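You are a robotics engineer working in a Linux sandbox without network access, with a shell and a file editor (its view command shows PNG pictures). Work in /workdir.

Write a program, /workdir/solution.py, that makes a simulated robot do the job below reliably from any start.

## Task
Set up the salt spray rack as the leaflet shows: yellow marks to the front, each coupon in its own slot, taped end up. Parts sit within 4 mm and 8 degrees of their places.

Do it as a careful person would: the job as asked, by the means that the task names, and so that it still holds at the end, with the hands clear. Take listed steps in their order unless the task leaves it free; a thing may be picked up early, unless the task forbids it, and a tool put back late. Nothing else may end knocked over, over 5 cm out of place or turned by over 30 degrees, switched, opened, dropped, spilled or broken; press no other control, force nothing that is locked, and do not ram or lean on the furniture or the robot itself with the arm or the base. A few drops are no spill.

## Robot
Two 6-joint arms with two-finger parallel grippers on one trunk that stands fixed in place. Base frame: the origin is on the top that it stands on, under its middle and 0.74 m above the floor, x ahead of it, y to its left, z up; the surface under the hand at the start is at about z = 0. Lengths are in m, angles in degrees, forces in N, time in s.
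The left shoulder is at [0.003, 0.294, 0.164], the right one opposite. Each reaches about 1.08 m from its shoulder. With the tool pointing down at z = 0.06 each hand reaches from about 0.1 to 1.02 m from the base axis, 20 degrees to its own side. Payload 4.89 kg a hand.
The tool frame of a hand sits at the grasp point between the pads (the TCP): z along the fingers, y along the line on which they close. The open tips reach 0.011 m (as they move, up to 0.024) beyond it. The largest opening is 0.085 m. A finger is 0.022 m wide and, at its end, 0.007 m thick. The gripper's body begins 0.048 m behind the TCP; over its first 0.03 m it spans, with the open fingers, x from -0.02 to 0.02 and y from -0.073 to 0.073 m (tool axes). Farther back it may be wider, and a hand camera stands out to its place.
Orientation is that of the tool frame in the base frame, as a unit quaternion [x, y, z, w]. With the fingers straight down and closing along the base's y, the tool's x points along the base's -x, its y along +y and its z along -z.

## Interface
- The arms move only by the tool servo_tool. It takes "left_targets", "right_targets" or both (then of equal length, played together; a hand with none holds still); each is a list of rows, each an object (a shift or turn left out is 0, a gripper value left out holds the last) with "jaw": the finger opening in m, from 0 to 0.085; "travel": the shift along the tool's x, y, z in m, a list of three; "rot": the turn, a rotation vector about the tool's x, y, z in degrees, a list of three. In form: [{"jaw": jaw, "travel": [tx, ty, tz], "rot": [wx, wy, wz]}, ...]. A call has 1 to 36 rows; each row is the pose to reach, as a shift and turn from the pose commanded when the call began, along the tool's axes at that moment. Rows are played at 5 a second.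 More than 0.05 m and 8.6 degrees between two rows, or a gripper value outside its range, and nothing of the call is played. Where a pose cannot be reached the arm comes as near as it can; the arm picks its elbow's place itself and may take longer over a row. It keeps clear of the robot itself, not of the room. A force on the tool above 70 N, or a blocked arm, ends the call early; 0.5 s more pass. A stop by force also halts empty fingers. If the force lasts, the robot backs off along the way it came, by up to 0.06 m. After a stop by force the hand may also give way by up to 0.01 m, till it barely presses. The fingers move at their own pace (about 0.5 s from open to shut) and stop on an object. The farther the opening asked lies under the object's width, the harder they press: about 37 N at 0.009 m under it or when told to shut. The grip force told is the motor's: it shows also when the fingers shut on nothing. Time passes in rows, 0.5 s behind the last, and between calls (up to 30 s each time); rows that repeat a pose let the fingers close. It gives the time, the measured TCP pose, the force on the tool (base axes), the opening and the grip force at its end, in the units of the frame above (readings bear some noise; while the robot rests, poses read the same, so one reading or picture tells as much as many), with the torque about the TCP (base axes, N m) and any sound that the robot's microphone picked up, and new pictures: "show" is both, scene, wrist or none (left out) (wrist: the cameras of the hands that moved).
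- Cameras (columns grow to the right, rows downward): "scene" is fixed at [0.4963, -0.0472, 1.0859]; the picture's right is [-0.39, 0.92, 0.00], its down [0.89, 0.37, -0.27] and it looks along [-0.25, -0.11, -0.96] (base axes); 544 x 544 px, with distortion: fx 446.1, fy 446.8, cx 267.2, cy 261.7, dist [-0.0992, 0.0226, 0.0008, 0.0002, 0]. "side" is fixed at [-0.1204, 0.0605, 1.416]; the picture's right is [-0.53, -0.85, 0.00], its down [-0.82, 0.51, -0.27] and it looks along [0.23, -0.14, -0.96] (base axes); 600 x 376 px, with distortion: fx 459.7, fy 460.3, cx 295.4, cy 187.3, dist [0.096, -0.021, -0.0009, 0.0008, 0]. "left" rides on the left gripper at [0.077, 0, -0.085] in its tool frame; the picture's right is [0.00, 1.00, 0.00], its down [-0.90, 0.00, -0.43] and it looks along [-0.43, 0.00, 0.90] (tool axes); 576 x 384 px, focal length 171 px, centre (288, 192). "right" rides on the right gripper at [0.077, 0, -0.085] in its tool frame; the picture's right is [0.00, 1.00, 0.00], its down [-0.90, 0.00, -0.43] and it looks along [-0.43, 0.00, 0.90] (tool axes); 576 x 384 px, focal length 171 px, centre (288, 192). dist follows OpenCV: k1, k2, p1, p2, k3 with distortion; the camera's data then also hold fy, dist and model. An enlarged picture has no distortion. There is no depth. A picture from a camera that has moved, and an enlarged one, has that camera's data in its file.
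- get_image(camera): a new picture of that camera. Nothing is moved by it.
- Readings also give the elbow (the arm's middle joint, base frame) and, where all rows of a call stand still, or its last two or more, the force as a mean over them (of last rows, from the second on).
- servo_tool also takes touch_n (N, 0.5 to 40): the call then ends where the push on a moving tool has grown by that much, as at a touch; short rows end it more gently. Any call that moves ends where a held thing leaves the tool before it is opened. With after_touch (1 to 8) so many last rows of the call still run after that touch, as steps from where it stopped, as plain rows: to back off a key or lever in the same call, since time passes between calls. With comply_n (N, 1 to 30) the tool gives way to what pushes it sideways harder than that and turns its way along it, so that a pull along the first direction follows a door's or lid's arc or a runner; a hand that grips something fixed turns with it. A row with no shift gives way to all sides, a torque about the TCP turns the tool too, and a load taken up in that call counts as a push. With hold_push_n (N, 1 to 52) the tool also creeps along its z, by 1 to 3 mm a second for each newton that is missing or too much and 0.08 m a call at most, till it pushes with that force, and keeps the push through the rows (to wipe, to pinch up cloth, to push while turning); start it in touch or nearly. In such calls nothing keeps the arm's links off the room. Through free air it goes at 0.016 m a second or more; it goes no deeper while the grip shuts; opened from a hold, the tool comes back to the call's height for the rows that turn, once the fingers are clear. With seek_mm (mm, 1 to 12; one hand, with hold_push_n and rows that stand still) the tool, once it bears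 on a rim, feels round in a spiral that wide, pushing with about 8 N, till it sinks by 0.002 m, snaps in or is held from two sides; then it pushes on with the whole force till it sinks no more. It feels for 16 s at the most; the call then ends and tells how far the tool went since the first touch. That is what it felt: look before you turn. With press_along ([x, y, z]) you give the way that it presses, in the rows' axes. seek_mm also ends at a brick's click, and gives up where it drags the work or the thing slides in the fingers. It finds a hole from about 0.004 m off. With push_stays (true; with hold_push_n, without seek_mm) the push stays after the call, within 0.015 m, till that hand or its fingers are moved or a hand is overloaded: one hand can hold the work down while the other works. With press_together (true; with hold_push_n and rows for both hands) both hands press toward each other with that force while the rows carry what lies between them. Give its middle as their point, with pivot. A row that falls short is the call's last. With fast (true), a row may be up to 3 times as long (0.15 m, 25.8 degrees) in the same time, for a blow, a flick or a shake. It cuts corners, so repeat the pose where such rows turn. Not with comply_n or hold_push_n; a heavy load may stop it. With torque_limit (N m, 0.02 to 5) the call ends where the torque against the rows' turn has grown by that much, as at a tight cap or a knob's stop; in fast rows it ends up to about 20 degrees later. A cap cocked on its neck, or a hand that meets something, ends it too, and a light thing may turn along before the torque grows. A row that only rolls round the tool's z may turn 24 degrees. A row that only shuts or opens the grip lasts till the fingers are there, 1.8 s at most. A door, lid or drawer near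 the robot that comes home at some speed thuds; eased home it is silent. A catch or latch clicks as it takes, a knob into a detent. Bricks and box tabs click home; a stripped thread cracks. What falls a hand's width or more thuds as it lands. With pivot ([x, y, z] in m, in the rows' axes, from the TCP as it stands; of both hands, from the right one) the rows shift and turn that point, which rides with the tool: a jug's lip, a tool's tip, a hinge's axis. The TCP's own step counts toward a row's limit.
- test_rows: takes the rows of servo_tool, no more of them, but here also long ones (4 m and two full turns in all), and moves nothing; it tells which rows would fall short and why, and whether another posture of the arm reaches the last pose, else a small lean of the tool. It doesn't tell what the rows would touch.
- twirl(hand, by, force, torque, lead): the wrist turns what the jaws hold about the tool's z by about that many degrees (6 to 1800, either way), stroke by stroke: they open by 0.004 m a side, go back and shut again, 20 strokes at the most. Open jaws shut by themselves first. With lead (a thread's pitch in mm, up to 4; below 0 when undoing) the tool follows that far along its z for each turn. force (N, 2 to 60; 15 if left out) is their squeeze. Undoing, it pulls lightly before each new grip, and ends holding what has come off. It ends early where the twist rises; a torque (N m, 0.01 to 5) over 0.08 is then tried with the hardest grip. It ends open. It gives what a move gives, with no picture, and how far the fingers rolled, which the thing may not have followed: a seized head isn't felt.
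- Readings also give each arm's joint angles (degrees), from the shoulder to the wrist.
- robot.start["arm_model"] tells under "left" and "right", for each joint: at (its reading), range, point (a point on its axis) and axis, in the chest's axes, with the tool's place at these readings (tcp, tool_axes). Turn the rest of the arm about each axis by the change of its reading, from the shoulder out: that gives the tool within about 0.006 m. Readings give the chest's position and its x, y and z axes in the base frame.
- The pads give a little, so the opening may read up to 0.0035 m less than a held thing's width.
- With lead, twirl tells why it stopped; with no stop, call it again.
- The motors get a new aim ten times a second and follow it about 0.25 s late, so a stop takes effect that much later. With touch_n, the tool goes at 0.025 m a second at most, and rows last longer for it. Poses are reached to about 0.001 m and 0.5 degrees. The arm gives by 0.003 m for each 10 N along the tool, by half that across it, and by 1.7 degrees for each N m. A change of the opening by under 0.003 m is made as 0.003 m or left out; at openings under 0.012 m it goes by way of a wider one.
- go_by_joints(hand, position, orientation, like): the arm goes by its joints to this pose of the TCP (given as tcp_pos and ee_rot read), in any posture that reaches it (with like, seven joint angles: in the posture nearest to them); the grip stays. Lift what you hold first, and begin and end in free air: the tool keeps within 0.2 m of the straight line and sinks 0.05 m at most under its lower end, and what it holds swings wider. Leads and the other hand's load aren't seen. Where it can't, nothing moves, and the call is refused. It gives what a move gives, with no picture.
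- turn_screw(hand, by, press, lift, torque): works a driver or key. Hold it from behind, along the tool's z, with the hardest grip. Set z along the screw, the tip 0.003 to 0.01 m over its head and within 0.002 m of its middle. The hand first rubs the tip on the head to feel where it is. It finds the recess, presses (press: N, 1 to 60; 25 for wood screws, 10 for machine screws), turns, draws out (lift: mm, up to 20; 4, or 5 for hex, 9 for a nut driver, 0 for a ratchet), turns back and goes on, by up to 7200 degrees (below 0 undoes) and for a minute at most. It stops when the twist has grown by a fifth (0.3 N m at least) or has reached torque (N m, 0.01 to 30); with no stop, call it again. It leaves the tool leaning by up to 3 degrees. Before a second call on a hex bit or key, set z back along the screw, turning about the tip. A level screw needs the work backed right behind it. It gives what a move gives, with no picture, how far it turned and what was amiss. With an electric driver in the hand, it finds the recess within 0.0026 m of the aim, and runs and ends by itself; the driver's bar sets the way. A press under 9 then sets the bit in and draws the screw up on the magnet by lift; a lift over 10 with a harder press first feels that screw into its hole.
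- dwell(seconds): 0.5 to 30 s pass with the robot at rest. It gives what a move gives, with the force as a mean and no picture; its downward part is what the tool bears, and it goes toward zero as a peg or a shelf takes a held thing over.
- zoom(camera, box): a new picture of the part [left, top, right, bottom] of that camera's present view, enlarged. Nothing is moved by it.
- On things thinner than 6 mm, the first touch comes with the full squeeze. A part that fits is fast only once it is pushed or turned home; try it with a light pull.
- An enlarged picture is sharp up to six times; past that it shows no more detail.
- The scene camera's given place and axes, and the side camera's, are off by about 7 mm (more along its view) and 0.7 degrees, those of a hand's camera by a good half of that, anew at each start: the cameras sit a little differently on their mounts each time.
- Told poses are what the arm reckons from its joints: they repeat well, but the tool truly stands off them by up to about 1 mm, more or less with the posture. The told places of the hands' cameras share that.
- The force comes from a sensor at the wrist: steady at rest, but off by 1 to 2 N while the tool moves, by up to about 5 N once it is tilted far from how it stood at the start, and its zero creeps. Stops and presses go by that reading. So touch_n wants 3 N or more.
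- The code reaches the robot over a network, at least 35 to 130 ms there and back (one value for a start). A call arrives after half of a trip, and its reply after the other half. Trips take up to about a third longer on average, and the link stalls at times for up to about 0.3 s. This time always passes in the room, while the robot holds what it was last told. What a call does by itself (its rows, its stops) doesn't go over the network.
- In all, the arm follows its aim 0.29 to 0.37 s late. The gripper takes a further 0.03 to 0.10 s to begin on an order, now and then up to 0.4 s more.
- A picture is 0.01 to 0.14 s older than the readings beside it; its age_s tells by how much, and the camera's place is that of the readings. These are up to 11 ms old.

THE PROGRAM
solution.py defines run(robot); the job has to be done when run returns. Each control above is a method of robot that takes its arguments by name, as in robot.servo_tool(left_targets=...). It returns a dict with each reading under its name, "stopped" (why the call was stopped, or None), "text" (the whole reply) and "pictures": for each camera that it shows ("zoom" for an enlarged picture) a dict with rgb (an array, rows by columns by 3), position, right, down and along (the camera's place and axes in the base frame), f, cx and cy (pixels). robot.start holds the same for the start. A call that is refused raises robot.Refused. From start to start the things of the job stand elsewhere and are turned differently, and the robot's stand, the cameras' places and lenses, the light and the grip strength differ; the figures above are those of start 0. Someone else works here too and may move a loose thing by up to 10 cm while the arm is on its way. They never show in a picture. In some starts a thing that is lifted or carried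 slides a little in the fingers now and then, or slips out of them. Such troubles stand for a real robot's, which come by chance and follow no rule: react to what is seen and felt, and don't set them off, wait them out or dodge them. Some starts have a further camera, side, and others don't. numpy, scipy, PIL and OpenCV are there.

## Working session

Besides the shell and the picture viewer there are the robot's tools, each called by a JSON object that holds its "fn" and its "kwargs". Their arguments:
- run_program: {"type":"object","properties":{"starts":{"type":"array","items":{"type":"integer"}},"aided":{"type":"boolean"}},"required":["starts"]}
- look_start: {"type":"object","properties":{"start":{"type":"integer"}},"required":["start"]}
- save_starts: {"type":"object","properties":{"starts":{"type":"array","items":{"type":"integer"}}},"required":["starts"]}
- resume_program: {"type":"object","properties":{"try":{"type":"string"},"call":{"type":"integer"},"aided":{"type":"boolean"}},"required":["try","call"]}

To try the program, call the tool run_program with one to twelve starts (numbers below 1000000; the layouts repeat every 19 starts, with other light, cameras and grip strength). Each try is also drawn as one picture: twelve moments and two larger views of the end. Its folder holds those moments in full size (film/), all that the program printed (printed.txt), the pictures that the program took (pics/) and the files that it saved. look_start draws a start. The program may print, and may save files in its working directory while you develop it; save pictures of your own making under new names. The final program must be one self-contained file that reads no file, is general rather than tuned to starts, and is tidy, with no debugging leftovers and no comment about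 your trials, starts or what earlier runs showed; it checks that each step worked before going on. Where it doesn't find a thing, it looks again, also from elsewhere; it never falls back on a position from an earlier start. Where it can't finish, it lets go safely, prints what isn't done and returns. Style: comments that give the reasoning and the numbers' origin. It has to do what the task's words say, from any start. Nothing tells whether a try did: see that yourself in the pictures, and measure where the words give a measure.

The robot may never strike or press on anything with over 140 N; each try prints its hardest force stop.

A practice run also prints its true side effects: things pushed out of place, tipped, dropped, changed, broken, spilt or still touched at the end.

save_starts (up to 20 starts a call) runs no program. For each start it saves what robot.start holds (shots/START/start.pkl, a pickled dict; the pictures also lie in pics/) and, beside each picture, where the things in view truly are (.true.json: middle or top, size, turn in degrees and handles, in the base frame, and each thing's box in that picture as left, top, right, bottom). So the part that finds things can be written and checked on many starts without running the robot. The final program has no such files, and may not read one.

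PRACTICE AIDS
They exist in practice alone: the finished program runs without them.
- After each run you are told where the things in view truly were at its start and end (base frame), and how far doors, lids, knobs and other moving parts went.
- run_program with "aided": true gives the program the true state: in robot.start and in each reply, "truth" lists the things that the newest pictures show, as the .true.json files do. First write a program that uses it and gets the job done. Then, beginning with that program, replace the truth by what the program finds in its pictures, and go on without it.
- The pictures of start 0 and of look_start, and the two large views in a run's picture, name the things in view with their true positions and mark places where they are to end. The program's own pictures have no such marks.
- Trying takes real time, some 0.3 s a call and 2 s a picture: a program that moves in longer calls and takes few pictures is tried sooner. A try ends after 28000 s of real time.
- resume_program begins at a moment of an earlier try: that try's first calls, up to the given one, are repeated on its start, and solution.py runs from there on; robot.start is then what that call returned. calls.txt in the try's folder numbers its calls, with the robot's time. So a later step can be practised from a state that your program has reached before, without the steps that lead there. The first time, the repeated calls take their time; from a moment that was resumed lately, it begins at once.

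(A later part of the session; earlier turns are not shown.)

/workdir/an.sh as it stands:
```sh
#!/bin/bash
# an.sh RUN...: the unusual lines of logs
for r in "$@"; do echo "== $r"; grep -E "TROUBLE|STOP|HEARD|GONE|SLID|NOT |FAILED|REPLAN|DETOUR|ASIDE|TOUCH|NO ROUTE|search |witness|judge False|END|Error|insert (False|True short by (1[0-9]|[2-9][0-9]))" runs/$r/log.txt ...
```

{"fn": "run_program", "kwargs": {"starts": [7999,8000,8001,8002,8003,8004,8005,8006,8007,8008,8009,8010], "aided": true}}

```text
start 7999: the program ran to its end; ended at 874 s after 481 calls; force stops 0; side effects: none; picture: runs/032_start7999/film.png
truly, at the start (base frame, m): salt rack base middle [0.234, -0.136, 0.017], turned -88.0 degrees; brass test coupon middle [0.189, 0.184, 0.042], turned -54.0 degrees; black test coupon middle [0.086, 0.21, 0.042], turned -54.0 degrees; red test coupon middle [0.237, 0.118, 0.042], turned -54.0 degrees; green test coupon middle [0.182, 0.078, 0.042], turned -54.0 degrees; nickel test coupon middle [0.141, 0.25, 0.042], turned -54.0 degrees; purple test coupon middle [0.134, 0.144, 0.042], turned -54.0 degrees; slotted comb middle [0.26, -0.638, 0.013], turned -72.0 degrees; fog collector middle [0.502, -0.52, 0.038], turned -63.0 degrees; fog funnel middle [0.383, -0.165, 0.036], turned 0.0 degrees; slotted comb middle [0.001, -0.135, 0.013], turned -27.0 degrees; fog collector middle [0.24, -0.415, 0.038], turned 141.0 degrees; fog funnel middle [0.114, -0.297, 0.036], turned -5.0 degrees; leaflet middle [0.567, -0.088, 0.133], turned -90.0 degrees; funnel rest middle [0.36, -0.41, 0.017], turned -90.0 degrees
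truly, at the end (base frame, m): salt rack base middle [0.234, -0.136, 0.017], turned -88.0 degrees; brass test coupon middle [0.213, -0.092, 0.058], turned -88.0 degrees; black test coupon middle [0.242, -0.091, 0.058], turned -88.0 degrees; red test coupon middle [0.272, -0.09, 0.058], turned -88.0 degrees; green test coupon middle [0.216, -0.181, 0.058], turned -88.0 degrees; nickel test coupon middle [0.246, -0.179, 0.058], turned -88.0 degrees; purple test coupon middle [0.276, -0.178, 0.058], turned -88.0 degrees; slotted comb middle [0.236, -0.18, 0.031], turned -88.0 degrees; fog collector middle [0.23, -0.011, 0.056], turned 14.0 degrees; fog funnel middle [0.24, -0.261, 0.103], turned -15.0 degrees; slotted comb middle [0.232, -0.092, 0.031], turned -88.0 degrees; fog collector middle [0.24, -0.261, 0.056], turned 143.0 degrees; fog funnel middle [0.229, -0.011, 0.103], turned -95.0 degrees
The rack is set up.

start 8000: the program ran to its end; ended at 892 s after 486 calls; force stops 0; side effects: none; picture: runs/032_start8000/film.png
truly, at the start (base frame, m): salt rack base middle [0.21, 0.181, 0.017], turned 165.0 degrees; brass test coupon middle [0.36, 0.491, 0.042], turned -92.0 degrees; black test coupon middle [0.295, 0.576, 0.042], turned -92.0 degrees; red test coupon middle [0.356, 0.409, 0.042], turned -92.0 degrees; green test coupon middle [0.288, 0.412, 0.042], turned -92.0 degrees; nickel test coupon middle [0.363, 0.573, 0.042], turned -92.0 degrees; purple test coupon middle [0.292, 0.494, 0.042], turned -92.0 degrees; slotted comb middle [0.448, -0.018, 0.013], turned -99.0 degrees; fog collector middle [0.594, -0.08, 0.038], turned 175.0 degrees; fog funnel middle [0.287, 0.005, 0.036], turned 89.0 degrees; slotted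 comb middle [0.164, -0.036, 0.013], turned 50.0 degrees; fog collector middle [0.127, -0.172, 0.038], turned 166.0 degrees; fog funnel middle [0.195, -0.283, 0.036], turned 76.0 degrees; leaflet middle [0.566, 0.255, 0.133], turned -95.0 degrees; funnel rest middle [0.41, -0.16, 0.017], turned -90.0 degrees; coupon stand middle [0.326, 0.492, 0.01], turned -92.0 degrees
truly, at the end (base frame, m): salt rack base middle [0.21, 0.181, 0.017], turned 165.0 degrees; brass test coupon middle [0.258, 0.189, 0.058], turned 165.0 degrees; black test coupon middle [0.25, 0.16, 0.058], turned 165.0 degrees; red test coupon middle [0.242, 0.132, 0.058], turned 165.0 degrees; green test coupon middle [0.173, 0.211, 0.058], turned -15.0 degrees; nickel test coupon middle [0.165, 0.182, 0.058], turned 165.0 degrees; purple test coupon middle [0.156, 0.154, 0.058], turned 165.0 degrees; slotted comb middle [0.252, 0.171, 0.031], turned 165.0 degrees; fog collector middle [0.332, 0.149, 0.056], turned -155.0 degrees; fog funnel middle [0.331, 0.149, 0.103], turned 120.0 degrees; slotted comb middle [0.167, 0.193, 0.031], turned 165.0 degrees; fog collector middle [0.089, 0.212, 0.056], turned -179.0 degrees; fog funnel middle [0.089, 0.212, 0.103], turned 41.0 degrees
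The rack is set up.

start 8001: the program ran to its end; ended at 872 s after 474 calls; force stops 0; side effects: none; picture: runs/032_start8001/film.png
truly, at the start (base frame, m): salt rack base middle [0.315, 0.004, 0.017], turned -101.0 degrees; brass test coupon middle [0.175, 0.208, 0.042], turned -90.0 degrees; black test coupon middle [0.107, 0.29, 0.042], turned -90.0 degrees; red test coupon middle [0.174, 0.126, 0.042], turned -90.0 degrees; green test coupon middle [0.106, 0.126, 0.042], turned -90.0 degrees; nickel test coupon middle [0.175, 0.29, 0.042], turned -90.0 degrees; purple test coupon middle [0.107, 0.208, 0.042], turned -90.0 degrees; slotted comb middle [0.108, -0.092, 0.013], turned -47.0 degrees; fog collector middle [0.315, -0.482, 0.038], turned -43.0 degrees; fog funnel middle [0.252, -0.285, 0.036], turned 166.0 degrees; slotted comb middle [0.13, -0.279, 0.013], turned -141.0 degrees; fog collector middle [0.523, -0.262, 0.038], turned 70.0 degrees; fog funnel middle [0.456, -0.408, 0.036], turned 35.0 degrees; leaflet middle [0.549, 0.081, 0.133], turned -94.0 degrees; funnel rest middle [0.36, -0.31, 0.017], turned -90.0 degrees
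truly, at the end (base frame, m): salt rack base middle [0.315, 0.004, 0.017], turned -101.0 degrees; brass test coupon middle [0.304, 0.052, 0.058], turned -101.0 degrees; black test coupon middle [0.334, 0.047, 0.058], turned 79.0 degrees; red test coupon middle [0.363, 0.04, 0.058], turned -101.0 degrees; green test coupon middle [0.288, -0.034, 0.058], turned -101.0 degrees; nickel test coupon middle [0.317, -0.04, 0.058], turned -101.0 degrees; purple test coupon middle [0.347, -0.046, 0.058], turned -101.0 degrees; slotted comb middle [0.307, -0.039, 0.031], turned -101.0 degrees; fog collector middle [0.34, 0.127, 0.056], turned 36.0 degrees; fog funnel middle [0.292, -0.119, 0.103], turned 166.0 degrees; slotted comb middle [0.323, 0.048, 0.031], turned -101.0 degrees; fog collector middle [0.291, -0.118, 0.056], turned 88.0 degrees; fog funnel middle [0.339, 0.127, 0.103], turned 80.0 degrees
The rack is set up.

start 8002: the program ran to its end; ended at 932 s after 512 calls; force stops 0; side effects: none; picture: runs/032_start8002/film.png
truly, at the start (base frame, m): salt rack base middle [0.282, 0.061, 0.017], turned -86.0 degrees; brass test coupon middle [0.304, 0.382, 0.042], turned -93.0 degrees; black test coupon middle [0.241, 0.467, 0.042], turned -93.0 degrees; red test coupon middle [0.3, 0.3, 0.042], turned -93.0 degrees; green test coupon middle [0.232, 0.303, 0.042], turned -93.0 degrees; nickel test coupon middle [0.309, 0.463, 0.042], turned -93.0 degrees; purple test coupon middle [0.236, 0.385, 0.042], turned -93.0 degrees; slotted comb middle [0.422, -0.117, 0.013], turned -2.0 degrees; fog collector middle [0.247, -0.185, 0.038], turned -85.0 degrees; fog funnel middle [0.184, -0.26, 0.036], turned 3.0 degrees; slotted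 comb middle [0.4, -0.425, 0.013], turned 68.0 degrees; fog collector middle [0.298, -0.148, 0.038], turned 175.0 degrees; fog funnel middle [0.427, 0.094, 0.036], turned 2.0 degrees; leaflet middle [0.595, 0.068, 0.133], turned -90.0 degrees; funnel rest middle [0.41, -0.26, 0.017], turned -90.0 degrees; coupon stand middle [0.27, 0.383, 0.01], turned -93.0 degrees
truly, at the end (base frame, m): salt rack base middle [0.282, 0.061, 0.017], turned -86.0 degrees; brass test coupon middle [0.259, 0.104, 0.058], turned -86.0 degrees; black test coupon middle [0.289, 0.105, 0.058], turned 94.0 degrees; red test coupon middle [0.319, 0.107, 0.058], turned -86.0 degrees; green test coupon middle [0.265, 0.016, 0.058], turned -86.0 degrees; nickel test coupon middle [0.295, 0.017, 0.058], turned -86.0 degrees; purple test coupon middle [0.325, 0.02, 0.058], turned -86.0 degrees; slotted comb middle [0.284, 0.017, 0.031], turned -86.0 degrees; fog collector middle [0.274, 0.186, 0.056], turned -51.0 degrees; fog funnel middle [0.291, -0.064, 0.103], turned 18.0 degrees; slotted comb middle [0.278, 0.105, 0.031], turned -86.0 degrees; fog collector middle [0.29, -0.064, 0.056], turned -166.0 degrees; fog funnel middle [0.273, 0.186, 0.103], turned 16.0 degrees
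The rack is set up.

start 8003: the program ran to its end; ended at 809 s after 462 calls; force stops 0; side effects: none; picture: runs/032_start8003/film.png
truly, at the start (base frame, m): salt rack base middle [0.285, 0.154, 0.017], turned -89.0 degrees; brass test coupon middle [0.363, 0.48, 0.042], turned -112.0 degrees; black test coupon middle [0.331, 0.581, 0.042], turned -112.0 degrees; red test coupon middle [0.332, 0.404, 0.042], turned -112.0 degrees; green test coupon middle [0.269, 0.429, 0.042], turned -112.0 degrees; nickel test coupon middle [0.394, 0.556, 0.042], turned -112.0 degrees; purple test coupon middle [0.3, 0.505, 0.042], turned -112.0 degrees; slotted comb middle [0.461, -0.336, 0.013], turned -108.0 degrees; fog collector middle [0.301, -0.043, 0.038], turned 164.0 degrees; fog funnel middle [0.033, -0.165, 0.036], turned 105.0 degrees; slotted comb middle [0.17, -0.124, 0.013], turned -147.0 degrees; fog collector middle [0.138, 0.093, 0.038], turned 13.0 degrees; fog funnel middle [0.449, -0.012, 0.036], turned 121.0 degrees; leaflet middle [0.618, 0.111, 0.133], turned -92.0 degrees; coupon stand middle [0.331, 0.492, 0.01], turned -112.0 degrees; funnel rest middle [0.41, -0.16, 0.017], turned -90.0 degrees
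truly, at the end (base frame, m): salt rack base middle [0.285, 0.154, 0.017], turned -89.0 degrees; brass test coupon middle [0.264, 0.198, 0.058], turned -89.0 degrees; black test coupon middle [0.294, 0.198, 0.058], turned 91.0 degrees; red test coupon middle [0.324, 0.199, 0.058], turned -89.0 degrees; green test coupon middle [0.265, 0.11, 0.058], turned -89.0 degrees; nickel test coupon middle [0.295, 0.111, 0.058], turned -89.0 degrees; purple test coupon middle [0.325, 0.112, 0.058], turned 91.0 degrees; slotted comb middle [0.284, 0.198, 0.031], turned -89.0 degrees; fog collector middle [0.286, 0.029, 0.056], turned 165.0 degrees; fog funnel middle [0.284, 0.28, 0.103], turned 15.0 degrees; slotted comb middle [0.285, 0.11, 0.031], turned -89.0 degrees; fog collector middle [0.283, 0.28, 0.056], turned -1.0 degrees; fog funnel middle [0.286, 0.03, 0.103], turned 136.0 degrees; coupon stand middle [0.331, 0.492, 0.01], turned -112.0 degrees
The rack is set up.

start 8004: the program ran to its end; ended at 846 s after 479 calls; force stops 0; side effects: none; picture: runs/032_start8004/film.png
truly, at the start (base frame, m): salt rack base middle [0.264, 0.008, 0.017], turned -90.0 degrees; brass test coupon middle [0.285, 0.329, 0.042], turned -106.0 degrees; black test coupon middle [0.242, 0.427, 0.042], turned -106.0 degrees; red test coupon middle [0.263, 0.25, 0.042], turned -106.0 degrees; green test coupon middle [0.197, 0.269, 0.042], turned -106.0 degrees; nickel test coupon middle [0.307, 0.408, 0.042], turned -106.0 degrees; purple test coupon middle [0.22, 0.348, 0.042], turned -106.0 degrees; slotted comb middle [0.135, -0.028, 0.013], turned -12.0 degrees; fog collector middle [0.414, -0.485, 0.038], turned -130.0 degrees; fog funnel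 middle [0.428, 0.084, 0.036], turned -141.0 degrees; slotted comb middle [0.298, -0.349, 0.013], turned -95.0 degrees; fog collector middle [0.208, -0.516, 0.038], turned 129.0 degrees; fog funnel middle [0.395, -0.057, 0.036], turned 33.0 degrees; leaflet middle [0.594, 0.074, 0.133], turned -89.0 degrees; funnel rest middle [0.41, -0.31, 0.017], turned -90.0 degrees; coupon stand middle [0.252, 0.339, 0.01], turned -106.0 degrees
truly, at the end (base frame, m): salt rack base middle [0.264, 0.008, 0.017], turned -90.0 degrees; brass test coupon middle [0.244, 0.052, 0.058], turned -91.0 degrees; black test coupon middle [0.274, 0.051, 0.058], turned -91.0 degrees; red test coupon middle [0.304, 0.051, 0.058], turned -91.0 degrees; green test coupon middle [0.244, -0.037, 0.058], turned -90.0 degrees; nickel test coupon middle [0.274, -0.038, 0.058], turned -90.0 degrees; purple test coupon middle [0.304, -0.037, 0.058], turned -90.0 degrees; slotted comb middle [0.264, 0.052, 0.031], turned -91.0 degrees; fog collector middle [0.264, -0.118, 0.056], turned -70.0 degrees; fog funnel middle [0.264, 0.133, 0.103], turned -126.0 degrees; slotted comb middle [0.263, -0.037, 0.031], turned -90.0 degrees; fog collector middle [0.264, 0.133, 0.056], turned 53.0 degrees; fog funnel middle [0.264, -0.118, 0.103], turned 18.0 degrees; leaflet middle [0.594, 0.074, 0.133], turned -89.0 degrees; coupon stand middle [0.252, 0.339, 0.01], turned -106.0 degrees
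The rack is set up.

start 8005: the program ran to its end; ended at 937 s after 512 calls; force stops 0; side effects: none; picture: runs/032_start8005/film.png
truly, at the start (base frame, m): salt rack base middle [0.229, 0.035, 0.017], turned -145.0 degrees; brass test coupon middle [0.332, 0.374, 0.042], turned -58.0 degrees; black test coupon middle [0.231, 0.407, 0.042], turned -58.0 degrees; red test coupon middle [0.376, 0.305, 0.042], turned -58.0 degrees; green test coupon middle [0.319, 0.268, 0.042], turned -58.0 degrees; nickel test coupon middle [0.289, 0.443, 0.042], turned -58.0 degrees; purple test coupon middle [0.275, 0.337, 0.042], turned -58.0 degrees; slotted comb middle [0.075, -0.211, 0.013], turned -40.0 degrees; fog collector middle [0.286, -0.457, 0.038], turned -88.0 degrees; fog funnel middle [0.202, -0.369, 0.036], turned 103.0 degrees; slotted comb middle [0.302, -0.335, 0.013], turned -164.0 degrees; fog collector middle [0.229, -0.227, 0.038], turned 139.0 degrees; fog funnel middle [0.602, -0.286, 0.036], turned 63.0 degrees; funnel rest middle [0.41, -0.26, 0.017], turned -90.0 degrees; leaflet middle [0.591, 0.011, 0.133], turned -92.0 degrees; coupon stand middle [0.304, 0.356, 0.01], turned -58.0 degrees
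truly, at the end (base frame, m): salt rack base middle [0.229, 0.035, 0.017], turned -145.0 degrees; brass test coupon middle [0.255, 0.076, 0.058], turned -145.0 degrees; black test coupon middle [0.272, 0.051, 0.058], turned -145.0 degrees; red test coupon middle [0.289, 0.027, 0.058], turned -145.0 degrees; green test coupon middle [0.182, 0.026, 0.058], turned -145.0 degrees; nickel test coupon middle [0.199, 0.001, 0.058], turned -145.0 degrees; purple test coupon middle [0.217, -0.023, 0.058], turned -145.0 degrees; slotted comb middle [0.265, 0.059, 0.031], turned -145.0 degrees; fog collector middle [0.332, 0.105, 0.056], turned 120.0 degrees; fog funnel middle [0.126, -0.036, 0.103], turned -1.0 degrees; slotted comb middle [0.193, 0.01, 0.031], turned -145.0 degrees; fog collector middle [0.126, -0.036, 0.056], turned 143.0 degrees; fog funnel middle [0.332, 0.106, 0.103], turned 107.0 degrees
Trouble: the left hand has no way to move the comb.
Trouble: the collector has slipped out.
The rack is set up.

start 8006: the program ran to its end; ended at 894 s after 460 calls; force stops 0; side effects: none; picture: runs/032_start8006/film.png
truly, at the start (base frame, m): salt rack base middle [0.277, -0.037, 0.017], turned -179.0 degrees; brass test coupon middle [0.345, 0.202, 0.042], turned -52.0 degrees; black test coupon middle [0.241, 0.225, 0.042], turned -52.0 degrees; red test coupon middle [0.395, 0.137, 0.042], turned -52.0 degrees; green test coupon middle [0.341, 0.095, 0.042], turned -52.0 degrees; nickel test coupon middle [0.295, 0.267, 0.042], turned -52.0 degrees; purple test coupon middle [0.291, 0.16, 0.042], turned -52.0 degrees; slotted comb middle [0.299, -0.197, 0.013], turned -120.0 degrees; fog collector middle [0.288, -0.446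, 0.038], turned 49.0 degrees; fog funnel middle [0.304, -0.549, 0.036], turned 22.0 degrees; slotted comb middle [0.048, -0.169, 0.013], turned 177.0 degrees; fog collector middle [0.315, -0.32, 0.038], turned -87.0 degrees; fog funnel middle [0.22, -0.313, 0.036], turned 50.0 degrees; leaflet middle [0.597, -0.091, 0.133], turned -98.0 degrees; funnel rest middle [0.41, -0.36, 0.017], turned -90.0 degrees; coupon stand middle [0.318, 0.181, 0.01], turned -52.0 degrees
truly, at the end (base frame, m): salt rack base middle [0.277, -0.037, 0.017], turned -179.0 degrees; brass test coupon middle [0.321, -0.016, 0.058], turned -179.0 degrees; black test coupon middle [0.321, -0.046, 0.058], turned -179.0 degrees; red test coupon middle [0.322, -0.076, 0.058], turned -179.0 degrees; green test coupon middle [0.233, -0.018, 0.058], turned -179.0 degrees; nickel test coupon middle [0.233, -0.048, 0.058], turned -179.0 degrees; purple test coupon middle [0.235, -0.078, 0.058], turned 1.0 degrees; slotted comb middle [0.321, -0.036, 0.031], turned -179.0 degrees; fog collector middle [0.153, -0.039, 0.056], turned 35.0 degrees; fog funnel middle [0.153, -0.039, 0.103], turned 143.0 degrees; slotted comb middle [0.234, -0.037, 0.031], turned -179.0 degrees; fog collector middle [0.403, -0.034, 0.056], turned -71.0 degrees; fog funnel middle [0.402, -0.034, 0.103], turned 95.0 degrees
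The rack is set up.

start 8007: the program ran to its end; ended at 924 s after 471 calls; force stops 0; side effects: none; picture: runs/032_start8007/film.png
truly, at the start (base frame, m): salt rack base middle [0.208, 0.186, 0.017], turned -16.0 degrees; brass test coupon middle [0.295, 0.442, 0.042], turned -93.0 degrees; black test coupon middle [0.232, 0.528, 0.042], turned -93.0 degrees; red test coupon middle [0.29, 0.36, 0.042], turned -93.0 degrees; green test coupon middle [0.222, 0.364, 0.042], turned -93.0 degrees; nickel test coupon middle [0.3, 0.524, 0.042], turned -93.0 degrees; purple test coupon middle [0.227, 0.446, 0.042], turned -93.0 degrees; slotted comb middle [0.209, -0.037, 0.013], turned 173.0 degrees; fog collector middle [0.317, -0.043, 0.038], turned 5.0 degrees; fog funnel middle [0.057, -0.192, 0.036], turned -138.0 degrees; slotted comb middle [0.526, -0.153, 0.013], turned -39.0 degrees; fog collector middle [0.468, 0.147, 0.038], turned 110.0 degrees; fog funnel middle [0.399, -0.058, 0.036], turned 164.0 degrees; coupon stand middle [0.261, 0.444, 0.01], turned -93.0 degrees; leaflet middle [0.613, 0.15, 0.133], turned -87.0 degrees; funnel rest middle [0.41, -0.16, 0.017], turned -90.0 degrees
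truly, at the end (base frame, m): salt rack base middle [0.208, 0.186, 0.017], turned -16.0 degrees; brass test coupon middle [0.16, 0.179, 0.058], turned -16.0 degrees; black test coupon middle [0.169, 0.208, 0.058], turned -16.0 degrees; red test coupon middle [0.177, 0.237, 0.058], turned -16.0 degrees; green test coupon middle [0.245, 0.155, 0.058], turned 164.0 degrees; nickel test coupon middle [0.253, 0.184, 0.058], turned 164.0 degrees; purple test coupon middle [0.261, 0.213, 0.058], turned 164.0 degrees; slotted comb middle [0.25, 0.174, 0.031], turned -16.0 degrees; fog collector middle [0.087, 0.22, 0.056], turned 45.0 degrees; fog funnel middle [0.087, 0.22, 0.103], turned -108.0 degrees; slotted comb middle [0.166, 0.198, 0.031], turned -16.0 degrees; fog collector middle [0.328, 0.151, 0.056], turned 124.0 degrees; fog funnel middle [0.328, 0.151, 0.103], turned 178.0 degrees
Trouble: the collector has slipped out.
The rack is set up.

start 8008: the program ran to its end; ended at 1033 s after 532 calls; force stops 0; side effects: none; picture: runs/032_start8008/film.png
truly, at the start (base frame, m): salt rack base middle [0.163, 0.013, 0.017], turned 101.0 degrees; brass test coupon middle [0.249, 0.337, 0.042], turned -80.0 degrees; black test coupon middle [0.168, 0.406, 0.042], turned -80.0 degrees; red test coupon middle [0.263, 0.256, 0.042], turned -80.0 degrees; green test coupon middle [0.196, 0.244, 0.042], turned -80.0 degrees; nickel test coupon middle [0.235, 0.417, 0.042], turned -80.0 degrees; purple test coupon middle [0.182, 0.325, 0.042], turned -80.0 degrees; slotted comb middle [0.382, -0.021, 0.013], turned 7.0 degrees; fog collector middle [0.114, -0.306, 0.038], turned 139.0 degrees; fog funnel middle [0.499, -0.202, 0.036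], turned -86.0 degrees; slotted comb middle [0.267, -0.384, 0.013], turned 56.0 degrees; fog collector middle [0.344, -0.142, 0.038], turned -38.0 degrees; fog funnel middle [0.356, -0.242, 0.036], turned 51.0 degrees; leaflet middle [0.6, 0.15, 0.133], turned -95.0 degrees; funnel rest middle [0.41, -0.26, 0.017], turned -90.0 degrees; coupon stand middle [0.216, 0.331, 0.01], turned -80.0 degrees
truly, at the end (base frame, m): salt rack base middle [0.163, 0.013, 0.017], turned 101.0 degrees; brass test coupon middle [0.191, -0.027, 0.058], turned -79.0 degrees; black test coupon middle [0.162, -0.033, 0.058], turned -79.0 degrees; red test coupon middle [0.132, -0.037, 0.058], turned -79.0 degrees; green test coupon middle [0.175, 0.06, 0.058], turned -79.0 degrees; nickel test coupon middle [0.145, 0.054, 0.058], turned -79.0 degrees; purple test coupon middle [0.116, 0.049, 0.058], turned -79.0 degrees; slotted comb middle [0.172, -0.03, 0.031], turned 101.0 degrees; fog collector middle [0.14, 0.136, 0.056], turned -18.0 degrees; fog funnel middle [0.141, 0.137, 0.103], turned -27.0 degrees; slotted comb middle [0.156, 0.056, 0.031], turned 101.0 degrees; fog collector middle [0.187, -0.11, 0.056], turned -13.0 degrees; fog funnel middle [0.187, -0.11, 0.103], turned 36.0 degrees
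The rack is set up.

start 8009: the program ran to its end; ended at 902 s after 479 calls; force stops 0; side effects: none; picture: runs/032_start8009/film.png
truly, at the start (base frame, m): salt rack base middle [0.266, 0.042, 0.017], turned -92.0 degrees; brass test coupon middle [0.394, 0.381, 0.042], turned -121.0 degrees; black test coupon middle [0.378, 0.486, 0.042], turned -121.0 degrees; red test coupon middle [0.351, 0.311, 0.042], turned -121.0 degrees; green test coupon middle [0.293, 0.346, 0.042], turned -121.0 degrees; nickel test coupon middle [0.436, 0.451, 0.042], turned -121.0 degrees; purple test coupon middle [0.335, 0.416, 0.042], turned -121.0 degrees; slotted comb middle [0.232, -0.183, 0.013], turned -109.0 degrees; fog collector middle [0.479, -0.247, 0.038], turned -167.0 degrees; fog funnel middle [0.408, -0.056, 0.036], turned 119.0 degrees; slotted comb middle [0.187, -0.338, 0.013], turned -109.0 degrees; fog collector middle [0.297, -0.27, 0.038], turned -142.0 degrees; fog funnel middle [0.399, -0.16, 0.036], turned -65.0 degrees; leaflet middle [0.596, 0.032, 0.133], turned -81.0 degrees; coupon stand middle [0.364, 0.399, 0.01], turned -121.0 degrees; funnel rest middle [0.411, -0.248, 0.017], turned -82.0 degrees
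truly, at the end (base frame, m): salt rack base middle [0.266, 0.042, 0.017], turned -92.0 degrees; brass test coupon middle [0.248, 0.087, 0.058], turned -91.0 degrees; black test coupon middle [0.278, 0.085, 0.058], turned 89.0 degrees; red test coupon middle [0.308, 0.085, 0.058], turned -91.0 degrees; green test coupon middle [0.245, -0.001, 0.058], turned -92.0 degrees; nickel test coupon middle [0.275, -0.001, 0.058], turned -92.0 degrees; purple test coupon middle [0.305, -0.003, 0.058], turned -92.0 degrees; slotted comb middle [0.264, -0.001, 0.031], turned -92.0 degrees; fog collector middle [0.262, -0.082, 0.056], turned -139.0 degrees; fog funnel middle [0.262, -0.082, 0.103], turned 119.0 degrees; slotted comb middle [0.268, 0.086, 0.031], turned -91.0 degrees; fog collector middle [0.27, 0.167, 0.056], turned -69.0 degrees; fog funnel middle [0.27, 0.167, 0.103], turned -36.0 degrees
The rack is set up.

start 8010: the program ran to its end; ended at 876 s after 489 calls; force stops 0; side effects: none; picture: runs/032_start8010/film.png
truly, at the start (base frame, m): salt rack base middle [0.267, -0.067, 0.017], turned -91.0 degrees; brass test coupon middle [0.392, 0.273, 0.042], turned -75.0 degrees; black test coupon middle [0.304, 0.334, 0.042], turned -75.0 degrees; red test coupon middle [0.413, 0.194, 0.042], turned -75.0 degrees; green test coupon middle [0.348, 0.176, 0.042], turned -75.0 degrees; nickel test coupon middle [0.37, 0.352, 0.042], turned -75.0 degrees; purple test coupon middle [0.326, 0.255, 0.042], turned -75.0 degrees; slotted comb middle [0.067, -0.177, 0.013], turned 174.0 degrees; fog collector middle [0.425, -0.232, 0.038], turned 124.0 degrees; fog funnel middle [0.422, 0.016, 0.036], turned 100.0 degrees; slotted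 comb middle [0.329, -0.547, 0.013], turned 112.0 degrees; fog collector middle [0.208, -0.442, 0.038], turned 92.0 degrees; fog funnel middle [0.554, -0.33, 0.036], turned 170.0 degrees; leaflet middle [0.591, -0.01, 0.133], turned -93.0 degrees; funnel rest middle [0.41, -0.36, 0.017], turned -90.0 degrees; coupon stand middle [0.359, 0.264, 0.01], turned -75.0 degrees
truly, at the end (base frame, m): salt rack base middle [0.267, -0.067, 0.017], turned -91.0 degrees; brass test coupon middle [0.248, -0.023, 0.058], turned -91.0 degrees; black test coupon middle [0.278, -0.023, 0.058], turned -91.0 degrees; red test coupon middle [0.308, -0.023, 0.058], turned -91.0 degrees; green test coupon middle [0.248, -0.11, 0.058], turned -91.0 degrees; nickel test coupon middle [0.278, -0.111, 0.058], turned -91.0 degrees; purple test coupon middle [0.308, -0.112, 0.058], turned -91.0 degrees; slotted comb middle [0.267, -0.111, 0.031], turned -91.0 degrees; fog collector middle [0.267, -0.192, 0.056], turned 138.0 degrees; fog funnel middle [0.268, 0.057, 0.103], turned 100.0 degrees; slotted comb middle [0.268, -0.023, 0.031], turned -91.0 degrees; fog collector middle [0.269, 0.057, 0.056], turned 47.0 degrees; fog funnel middle [0.266, -0.192, 0.103], turned -167.0 degrees; coupon stand middle [0.359, 0.264, 0.01], turned -75.0 degrees
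Trouble: the comb is not between the fingers.
The rack is set up.
```

```bash
cd /workdir; W=140 ./an.sh $(cd runs; ls -d 032_*) | head -90; cut -c1-260 o1.txt
```

```text
== 032_start7999
 78.4 drive -> NO ROUTE left [ 20.5 9.2 73.9 66. 104.7 135.2] [ -1.9 1.9 70.3 49.1 91.3 104.5] 
 155.2 drive -> NO ROUTE left [ -1.5 -0.2 50.3 50.4 90.2 104.6] [ -1.9 -45.5 96.9 38.8 83.3 -37.1] 
 165.4 drive -> NO ROUTE left [ -1.9 -45.5 97. 39. 83.3 -37.1] [ -1.9 -19.1 111.8 87.5 115.6 -90.7] 
 874.3 END calls 481 pics 132 cpu 234 real 1830
== 032_start8000
 780.7 GONE ['funnel'] [116]
 780.7 refit -> funnel FAILED 0.00 [117] [195, -283, 36] tilt 0 yaw -2 ERR [-73.3 119. 19. ] true tilt 69 yaw 51 
 780.7 pick -> REPLAN 
 780.7 search funnel call 427
 813.4 search -> True [268, -402, 17] tilt 69 yaw -148 ERR [-0.3 0.3 0. ] true tilt 69 yaw 51 [7s]
 875.2 drive -> NO ROUTE left [ 71.3 18. 82.7 59.8 113.8 54.7] [ 22.1 19.3 79.7 53.3 84.7 -74.6] 
 892.2 END calls 486 pics 136 cpu 261 real 1918
== 032_start8001
 537.1 post_witness -> True [0.22, 0.04, 0.27] 
 872.4 END calls 474 pics 136 cpu 246 real 1889
== 032_start8002
 77.2 drive -> NO ROUTE left [-90.5 -40. 90. 50. 89.8 55.1] [-150. -40. 90. 50. 90. 55.1] 
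 77.2 drive -> NO ROUTE left [-90.5 -40. 90. 50. 89.8 55.1] [-120. -40. 90. 50. 90. 55.1] 
 81.9 drive -> NO ROUTE left [-90.4 -40. 90. 50. 89.8 55.1] [-90.9 -20. 70. 50. 90. 55.1] 
 90.9 drive -> NO ROUTE left [-90.4 -40. 90. 50. 89.8 55.1] [-90.9 -20. 70. 50. 90. 55.1] 
 90.9 drive -> NO ROUTE left [-90.4 -40. 90. 50. 89.8 55.1] [-90. -39.2 112.5 70. 100.2 55. ] 
 92.2 drive -> NO ROUTE left [-90.4 -40. 90. 50. 89.9 55.1] [-90.9 -20. 70. 50. 90. 55.1] 
 99.6 drive -> NO ROUTE left [-90.4 -40. 90. 50. 89.8 55.1] [-90.9 -20. 70. 50. 90. 55.1] 
 113.8 drive -> NO ROUTE left [-105. -40.3 90. 50. 89.9 134.1] [ -90.5 -45.9 121.2 64. 68.8 -164.6] 
 113.8 drive -> NO ROUTE left [-105. -40.3 90. 50. 89.9 134.1] [-105.5 -20. 70. 50. 90. 134.1] 
 115.9 drive -> NO ROUTE left [-105. -40.3 90. 50. 89.9 134.1] [-105.5 -20. 70. 50. 90. 134.1] 
 120.3 drive -> NO ROUTE left [-105. -40.3 90. 50. 89.9 134.1] [-105.5 -20. 70. 50. 90. 134.1] 
 124.7 drive -> NO ROUTE left [-105. -40.3 90. 50. 89.9 134.1] [-105.5 -20. 70. 50. 90. 134.1] 
 129.2 drive -> NO ROUTE left [-105. -40.3 90. 50. 89.9 134.1] [-105.5 -20. 70. 50. 90. 134.1] 
 130.6 drive -> NO ROUTE left [-105. -40.3 90. 50. 89.9 134.1] [-105.5 -20. 70. 50. 90. 134.1] 
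 130.6 drive -> NO ROUTE left [-105. -40.3 90. 50. 89.9 134.1] [-90.6 -46.6 114.6 61.6 71.7 133.9] 
 130.6 drive -> NO ROUTE left [-105. -40.3 90. 50. 89.9 134.1] [-105.5 -20. 70. 50. 90. 134.1] 
 132.0 drive -> NO ROUTE left [-105. -40.3 90. 50. 89.9 134.1] [-105.5 -20. 70. 50. 90. 134.1] 
 132.0 drive -> NO ROUTE left [-105. -40.3 90. 50. 89.9 134.1] [-90.4 -40. 90. 50. 89.8 55.1] 
 132.0 drive -> NO ROUTE left [-105. -40.3 90. 50. 89.9 134.1] [ -90.5 -45.9 121.2 64. 68.8 -164.6] 
 132.0 drive -> NO ROUTE left [-105. -40.3 90. 50. 89.9 134.1] [-90.5 -44.2 107.3 49. 80.3 140.1] 
 132.0 drive -> NO ROUTE left [-105. -40.3 90. 50. 89.9 134.1] [-105.5 -20. 70. 50. 90. 134.1] 
 133.4 drive -> NO ROUTE left [-105. -40.3 90. 50. 89.9 134.1] [-105.5 -20. 70. 50. 90. 134.1] 
 134.7 drive -> NO ROUTE left [-105. -40.3 90. 50. 89.9 134.1] [-105.5 -20. 70. 50. 90. 134.1] 
 136.1 drive -> NO ROUTE left [-105. -40.3 90. 50. 89.9 134.1] [-105.5 -20. 70. 50. 90. 134.1] 
 137.4 drive -> NO ROUTE left [-105. -40.3 90. 50. 89.9 134.1] [-105.5 -20. 70. 50. 90. 134.1] 
 138.8 drive -> NO ROUTE left [-105. -40.3 90. 50. 89.9 134.1] [-105.5 -20. 70. 50. 90. 134.1] 
 143.3 drive -> NO ROUTE left [-105. -40.3 90. 50. 89.9 134.1] [-105.5 -20. 70. 50. 90. 134.1] 
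 144.7 drive -> NO ROUTE left [-105. -40.3 90. 50. 89.9 134.1] [-105.5 -20. 70. 50. 90. 134.1] 
 152.5 drive -> NO ROUTE left [-105. -40.3 90. 50. 89.9 134.1] [-90.5 -44.2 107.3 49. 80.3 140.1] 
 152.5 drive -> NO ROUTE left [-105. -40.3 90. 50. 89.9 134.1] [-90.5 -33.5 91.9 38.3 67.2 102.1] 
 152.5 drive -> NO ROUTE left [-105. -40.3 90. 50. 89.9 134.1] [-105.5 -20. 70. 50. 90. 134.1] 
 155.1 drive -> NO ROUTE left [-105. -40.3 90. 50. 89.9 134.1] [-105.5 -20. 70. 50. 90. 134.1] 
 159.5 drive -> NO ROUTE left [-105. -40.3 90. 50. 89.9 134.1] [-105.5 -20. 70. 50. 90. 134.1] 
 163.9 drive -> NO ROUTE left [-105. -40.3 90. 50. 89.9 134.1] [-105.5 -20. 70. 50. 90. 134.1] 
 165.2 drive -> NO ROUTE left [-105. -40.3 90. 50. 89.9 134.1] [-105.5 -20. 70. 50. 90. 134.1] 
 166.6 drive -> NO ROUTE left [-105. -40.3 90. 50. 89.9 134.1] [-105.5 -20. 70. 50. 90. 134.1] 
 167.9 drive -> NO ROUTE left [-105. -40.3 90. 50. 89.9 134.1] [-105.5 -20. 70. 50. 90. 134.1] 
 169.3 drive -> NO ROUTE left [-105. -40.3 90. 50. 89.9 134.1] [-105.5 -20. 70. 50. 90. 134.1] 
 173.8 drive -> NO ROUTE left [-105. -40.3 90. 50. 89.9 134.1] [-90.5 -33.5 91.9 38.3 67.2 102.1] 
 173.8 drive -> NO ROUTE left [-105. -40.3 90. 50. 89.9 134.1] [ -94.2 -46.3 115.7 48.4 66.2 -135.9] 
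 173.8 drive -> NO ROUTE left [-105. -40.3 90. 50. 89.9 134.1] [-105.5 -20. 70. 50. 90. 134.1] 
 175.2 drive -> NO ROUTE left [-105. -40.3 90. 50. 89.9 134.1] [-105.5 -20. 70. 50. 90. 134.1] 
 179.8 drive -> NO ROUTE left [-105. -40.3 90. 50. 89.9 134.1] [-105.5 -20. 70. 50. 90. 134.1] 
 181.1 drive -> NO ROUTE left [-105. -40.3 90. 50. 89.9 134.1] [-105.5 -20. 70. 50. 90. 134.1] 
 182.4 drive -> NO ROUTE left [-105. -40.3 90. 50. 89.9 134.1] [-105.5 -20. 70. 50. 90. 134.1] 
 183.8 drive -> NO ROUTE left [-105. -40.3 90. 50. 89.9 134.1] [-105.5 -20. 70. 50. 90. 134.1] 
 185.2 drive -> NO ROUTE left [-105. -40.3 90. 50. 89.9 134.1] [-105.5 -20. 70. 50. 90. 134.1] 
 186.5 drive -> NO ROUTE left [-105. -40.3 90. 50. 89.9 134.1] [-105.5 -20. 70. 50. 90. 134.1] 
 187.9 drive -> NO ROUTE left [-105. -40.3 90. 50. 89.9 134.1] [ -94.2 -46.3 115.7 48.4 66.2 -135.9] 
 196.3 drive -> NO ROUTE left [-129.4 -43.5 101.2 62.2 113. -98.2] [ -90.5 -46.4 99.7 52. 60.7 -127.1] 
 196.3 drive -> NO ROUTE left [-129.4 -43.5 101.2 62.2 113. -98.2] [-113.9 -20. 70. 50. 90. -98.2] 
 197.8 drive -> NO ROUTE left [-129.4 -43.5 101.2 62.2 113. -98.2] [-113.9 -20. 70. 50. 90. -98.2] 
 201.6 drive -> NO ROUTE left [-114.1 -49.1 104.4 36.1 74.4 -2.2] [-114.6 -20. 70. 50. 90. -2.2] 
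 203.0 drive -> NO ROUTE left [-114.2 -49.1 104.4 36.1 74.4 -2.2] [-114.7 -20. 70. 50. 90. -2.2] 
 203.0 drive -> NO ROUTE left [-114.2 -49.1 104.4 36.1 74.4 -2.2] [-105. -40.3 90. 50. 89.9 134.1] 
 203.0 drive -> NO ROUTE left [-114.2 -49.1 104.4 36.1 74.4 -2.2] [-114.7 -20. 70. 50. 90. -2.2] 
 204.3 drive -> NO ROUTE left [-114.2 -49.1 104.4 36.1 74.4 -2.2] [-114.7 -20. 70. 50. 90. -2.2] 
 205.8 drive -> NO ROUTE left [-114.2 -49.1 104.4 36.1 74.4 -2.2] [-114.7 -20. 70. 50. 90. -2.2] 
 207.1 drive -> NO ROUTE left [-114.2 -49.1 104.4 36.1 74.4 -2.2] [-114.7 -20. 70. 50. 90. -2.2] 
 208.5 drive -> NO ROUTE left [-114.2 -49.1 104.4 36.1 74.4 -2.2] [ -90.5 -46.4 99.7 52. 60.7 -127.1] 
 231.8 drive -> NO ROUTE left [-114.1 -49.1 104.4 36.1 74.4 -2.2] [-90.5 -48.4 105.5 42.7 70.1 127.4] 
 231.8 drive -> NO ROUTE left [-114.1 -49.1 104.4 36.1 74.4 -2.2] [-114.6 -20. 70. 50. 90. -2.2] 
 234.6 drive -> NO ROUTE left [-114.2 -49.1 104.4 36.1 74.4 -2.2] [-114.7 -20. 70. 50. 90. -2.2] 
 239.1 drive -> NO ROUTE left [-114.2 -49.1 104.4 36.1 74.4 -2.2] [-114.7 -20. 70. 50. 90. -2.2] 
 241.7 drive -> NO ROUTE left [-114.2 -49.1 104.4 36.1 74.4 -2.2] [-114.7 -20. 70. 50. 90. -2.2] 
 245.8 drive -> NO ROUTE left [-114.1 -49.1 104.4 36.1 74.4 -2.2] [-114.6 -20. 70. 50. 90. -2.2] 
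 249.0 drive -> NO ROUTE left [-114.1 -49.1 104.4 36.1 74.4 -2.2] [-114.6 -20. 70. 50. 90. -2.2] 
 254.6 drive -> NO ROUTE left [-114.1 -49.1 104.4 36.1 74.4 -2.2] [-114.6 -20. 70. 50. 90. -2.2] 
 258.4 drive -> NO ROUTE left [-114.2 -49.1 104.4 36.1 74.4 -2.2] [-114.7 -20. 70. 50. 90. -2.2] 
 264.6 drive -> NO ROUTE left [-114.1 -49.1 104.4 36.1 74.4 -2.2] [-90.5 -48.4 105.5 42.7 70.1 127.4] 
 820.9 GONE ['comb'] [105]
 932.4 END calls 512 pics 125 cpu 242 real 1872
== 032_start8003
1 0 19s 475 comb:r1.7 comb:r1.9 red:r0.9 purp:l1.2 nick:l1.1 blac:l1.2 gree:r0.9 bras:l1.0 coll:r0.4 coll:l0.8 funn:l0.4 funn:l0.9 {} []
0 0 23s 426 comb:r1.7 comb:r2.3 red:r0.5 purp:r0.7 blac:r0.7 nick:r0.8 gree:r0.6 bras:r0.6 coll:l0.4 coll:r0.9 funn:l0.3 funn:l2.0 {} []
3 0 22s 470 comb:l1.6 comb:r2.2 red:r0.4 purp:r0.7 nick:l1.1 blac:l1.3 gree:r0.7 bras:r0.7 coll:r0.2 coll:r0.6 funn:r0.2 funn:l0.5 {} []
2 0 29s 481 comb:r2.1 comb:l3.2 red:r0.5 purp:r0.6 nick:r0.7 blac:r5.9F bras:r0.4 gree:r0.5 coll:r0.3 coll:r1.0 funn:l0.4 funn:r0.8 {} ['True']
5 0 42s 448 comb:l1.9 comb:l3.7 red:r0.5 purp:r0.7 blac:r0.9 nick:r0.9 gree:r0.6 bras:r0.6 coll:r0.7 coll:r1.8 funn:r0.2 funn:l0.3 {} []
4 0 78s 469 comb:l1.9 comb:r2.0 red:r0.6 purp:l1.0 nick:l0.8 blac:l0.9 bras:l0.7 gree:r0.8 coll:r0.2 coll:r0.3 funn:r0.3 funn:l1.4 {} []
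7 0 315s 445 comb:l1.6 comb:l1.7 red:l0.6 purp:l0.7 blac:r0.7 nick:r0.9 gree:r0.6 bras:r0.7 coll:l0.5 coll:l0.9 funn:l0.5 funn:r1.1 {} []
6 0 531s 522 comb:l1.8 comb:l2.4 red:l0.7 purp:r0.9 blac:r1.0 nick:r1.2 gree:r0.7 bras:r0.9 coll:l0.4 coll:r1.2 funn:r0.5 funn:l1.2 {} []
8 0 264s 496 comb:l1.8 comb:r1.8 red:r0.4 purp:r0.7 nick:l0.9 blac:l1.5 gree:r0.5 bras:r0.7 coll:r0.2 coll:r0.4 funn:r0.4 funn:l0.9 {} []
10 0 314s 458 comb:l1.7 comb:l2.7 red:r0.5 purp:r0.9 nick:l0.9 blac:l0.9 bras:l0.7 gree:r0.8 coll:r0.4 coll:r0.7 funn:r0.3 funn:r0.4 {} []
9 0 534s 500 comb:l1.6 comb:l2.1 red:r1.0 purp:r1.4 nick:r0.9 blac:l12.2 gree:r0.6 bras:r0.8 coll:r0.3 coll:r3.1 funn:r0.4 funn:r0.5 {} []
11 0 255s 436 comb:l1.6 comb:r2.3 red:r0.5 purp:r0.7 blac:r0.7 nick:r0.9 gree:r0.6 bras:l0.7 coll:l0.3 coll:l1.4 funn:l0.2 funn:r0.5 {} []
12 0 221s 474 comb:r1.6 comb:r1.7 red:r0.5 purp:r0.7 blac:r0.8 nick:l1.0 gree:r0.6 bras:r0.7 coll:l0.7 coll:l1.2 funn:l0.3 funn:r0.8 {} []
13 0 94s 497 comb:l1.6 comb:l1.7 red:r0.7 purp:l1.2 nick:l1.0 blac:l1.0 bras:l0.8 gree:r0.8 coll:l0.4 coll:l0.8 funn:l0.3 funn:r0.6 {} []
14 0 97s 660 comb:r1.7 comb:r2.1 purp:r0.9 red:r1.3 nick:r6.5F blac:r8.2F gree:r0.4 bras:r1.1 coll:r0.4 coll:l0.9 funn:l0.9 funn:r1.2 {} ['True', 'False']
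15 0 75s 505 comb:l1.7 comb:l2.3 red:r0.6 purp:r0.8 blac:r1.0 nick:l1.1 gree:r0.7 bras:r0.8 coll:r1.2 coll:r2.5 funn:r0.3 funn:r0.5 {} []
16 0 79s 486 comb:l1.6 comb:l1.8 red:r0.5 purp:r0.6 nick:r1.2 blac:r5.5F bras:r0.5 gree:r0.5 coll:r0.3 coll:r3.8 funn:r0.4 funn:r0.9 {} ['True']
18 0 89s 478 comb:l1.7 comb:l1.7 red:l0.6 purp:r0.8 nick:l1.1 blac:l1.4 gree:r0.7 bras:l0.8 coll:r0.5 coll:l0.9 funn:l0.4 funn:r0.7 {} []
17 0 213s 556 comb:r2.2 comb:l6.1 purp:l2.0 blac:l10.4D nick:l15.0D red:r3.4 nick:r6.5 blac:r7.1F gree:r0.5 bras:r6.5F coll:r0.5 coll:r1.1 funn:r0.3 funn:r0.3 {} ['False', 'False']
```

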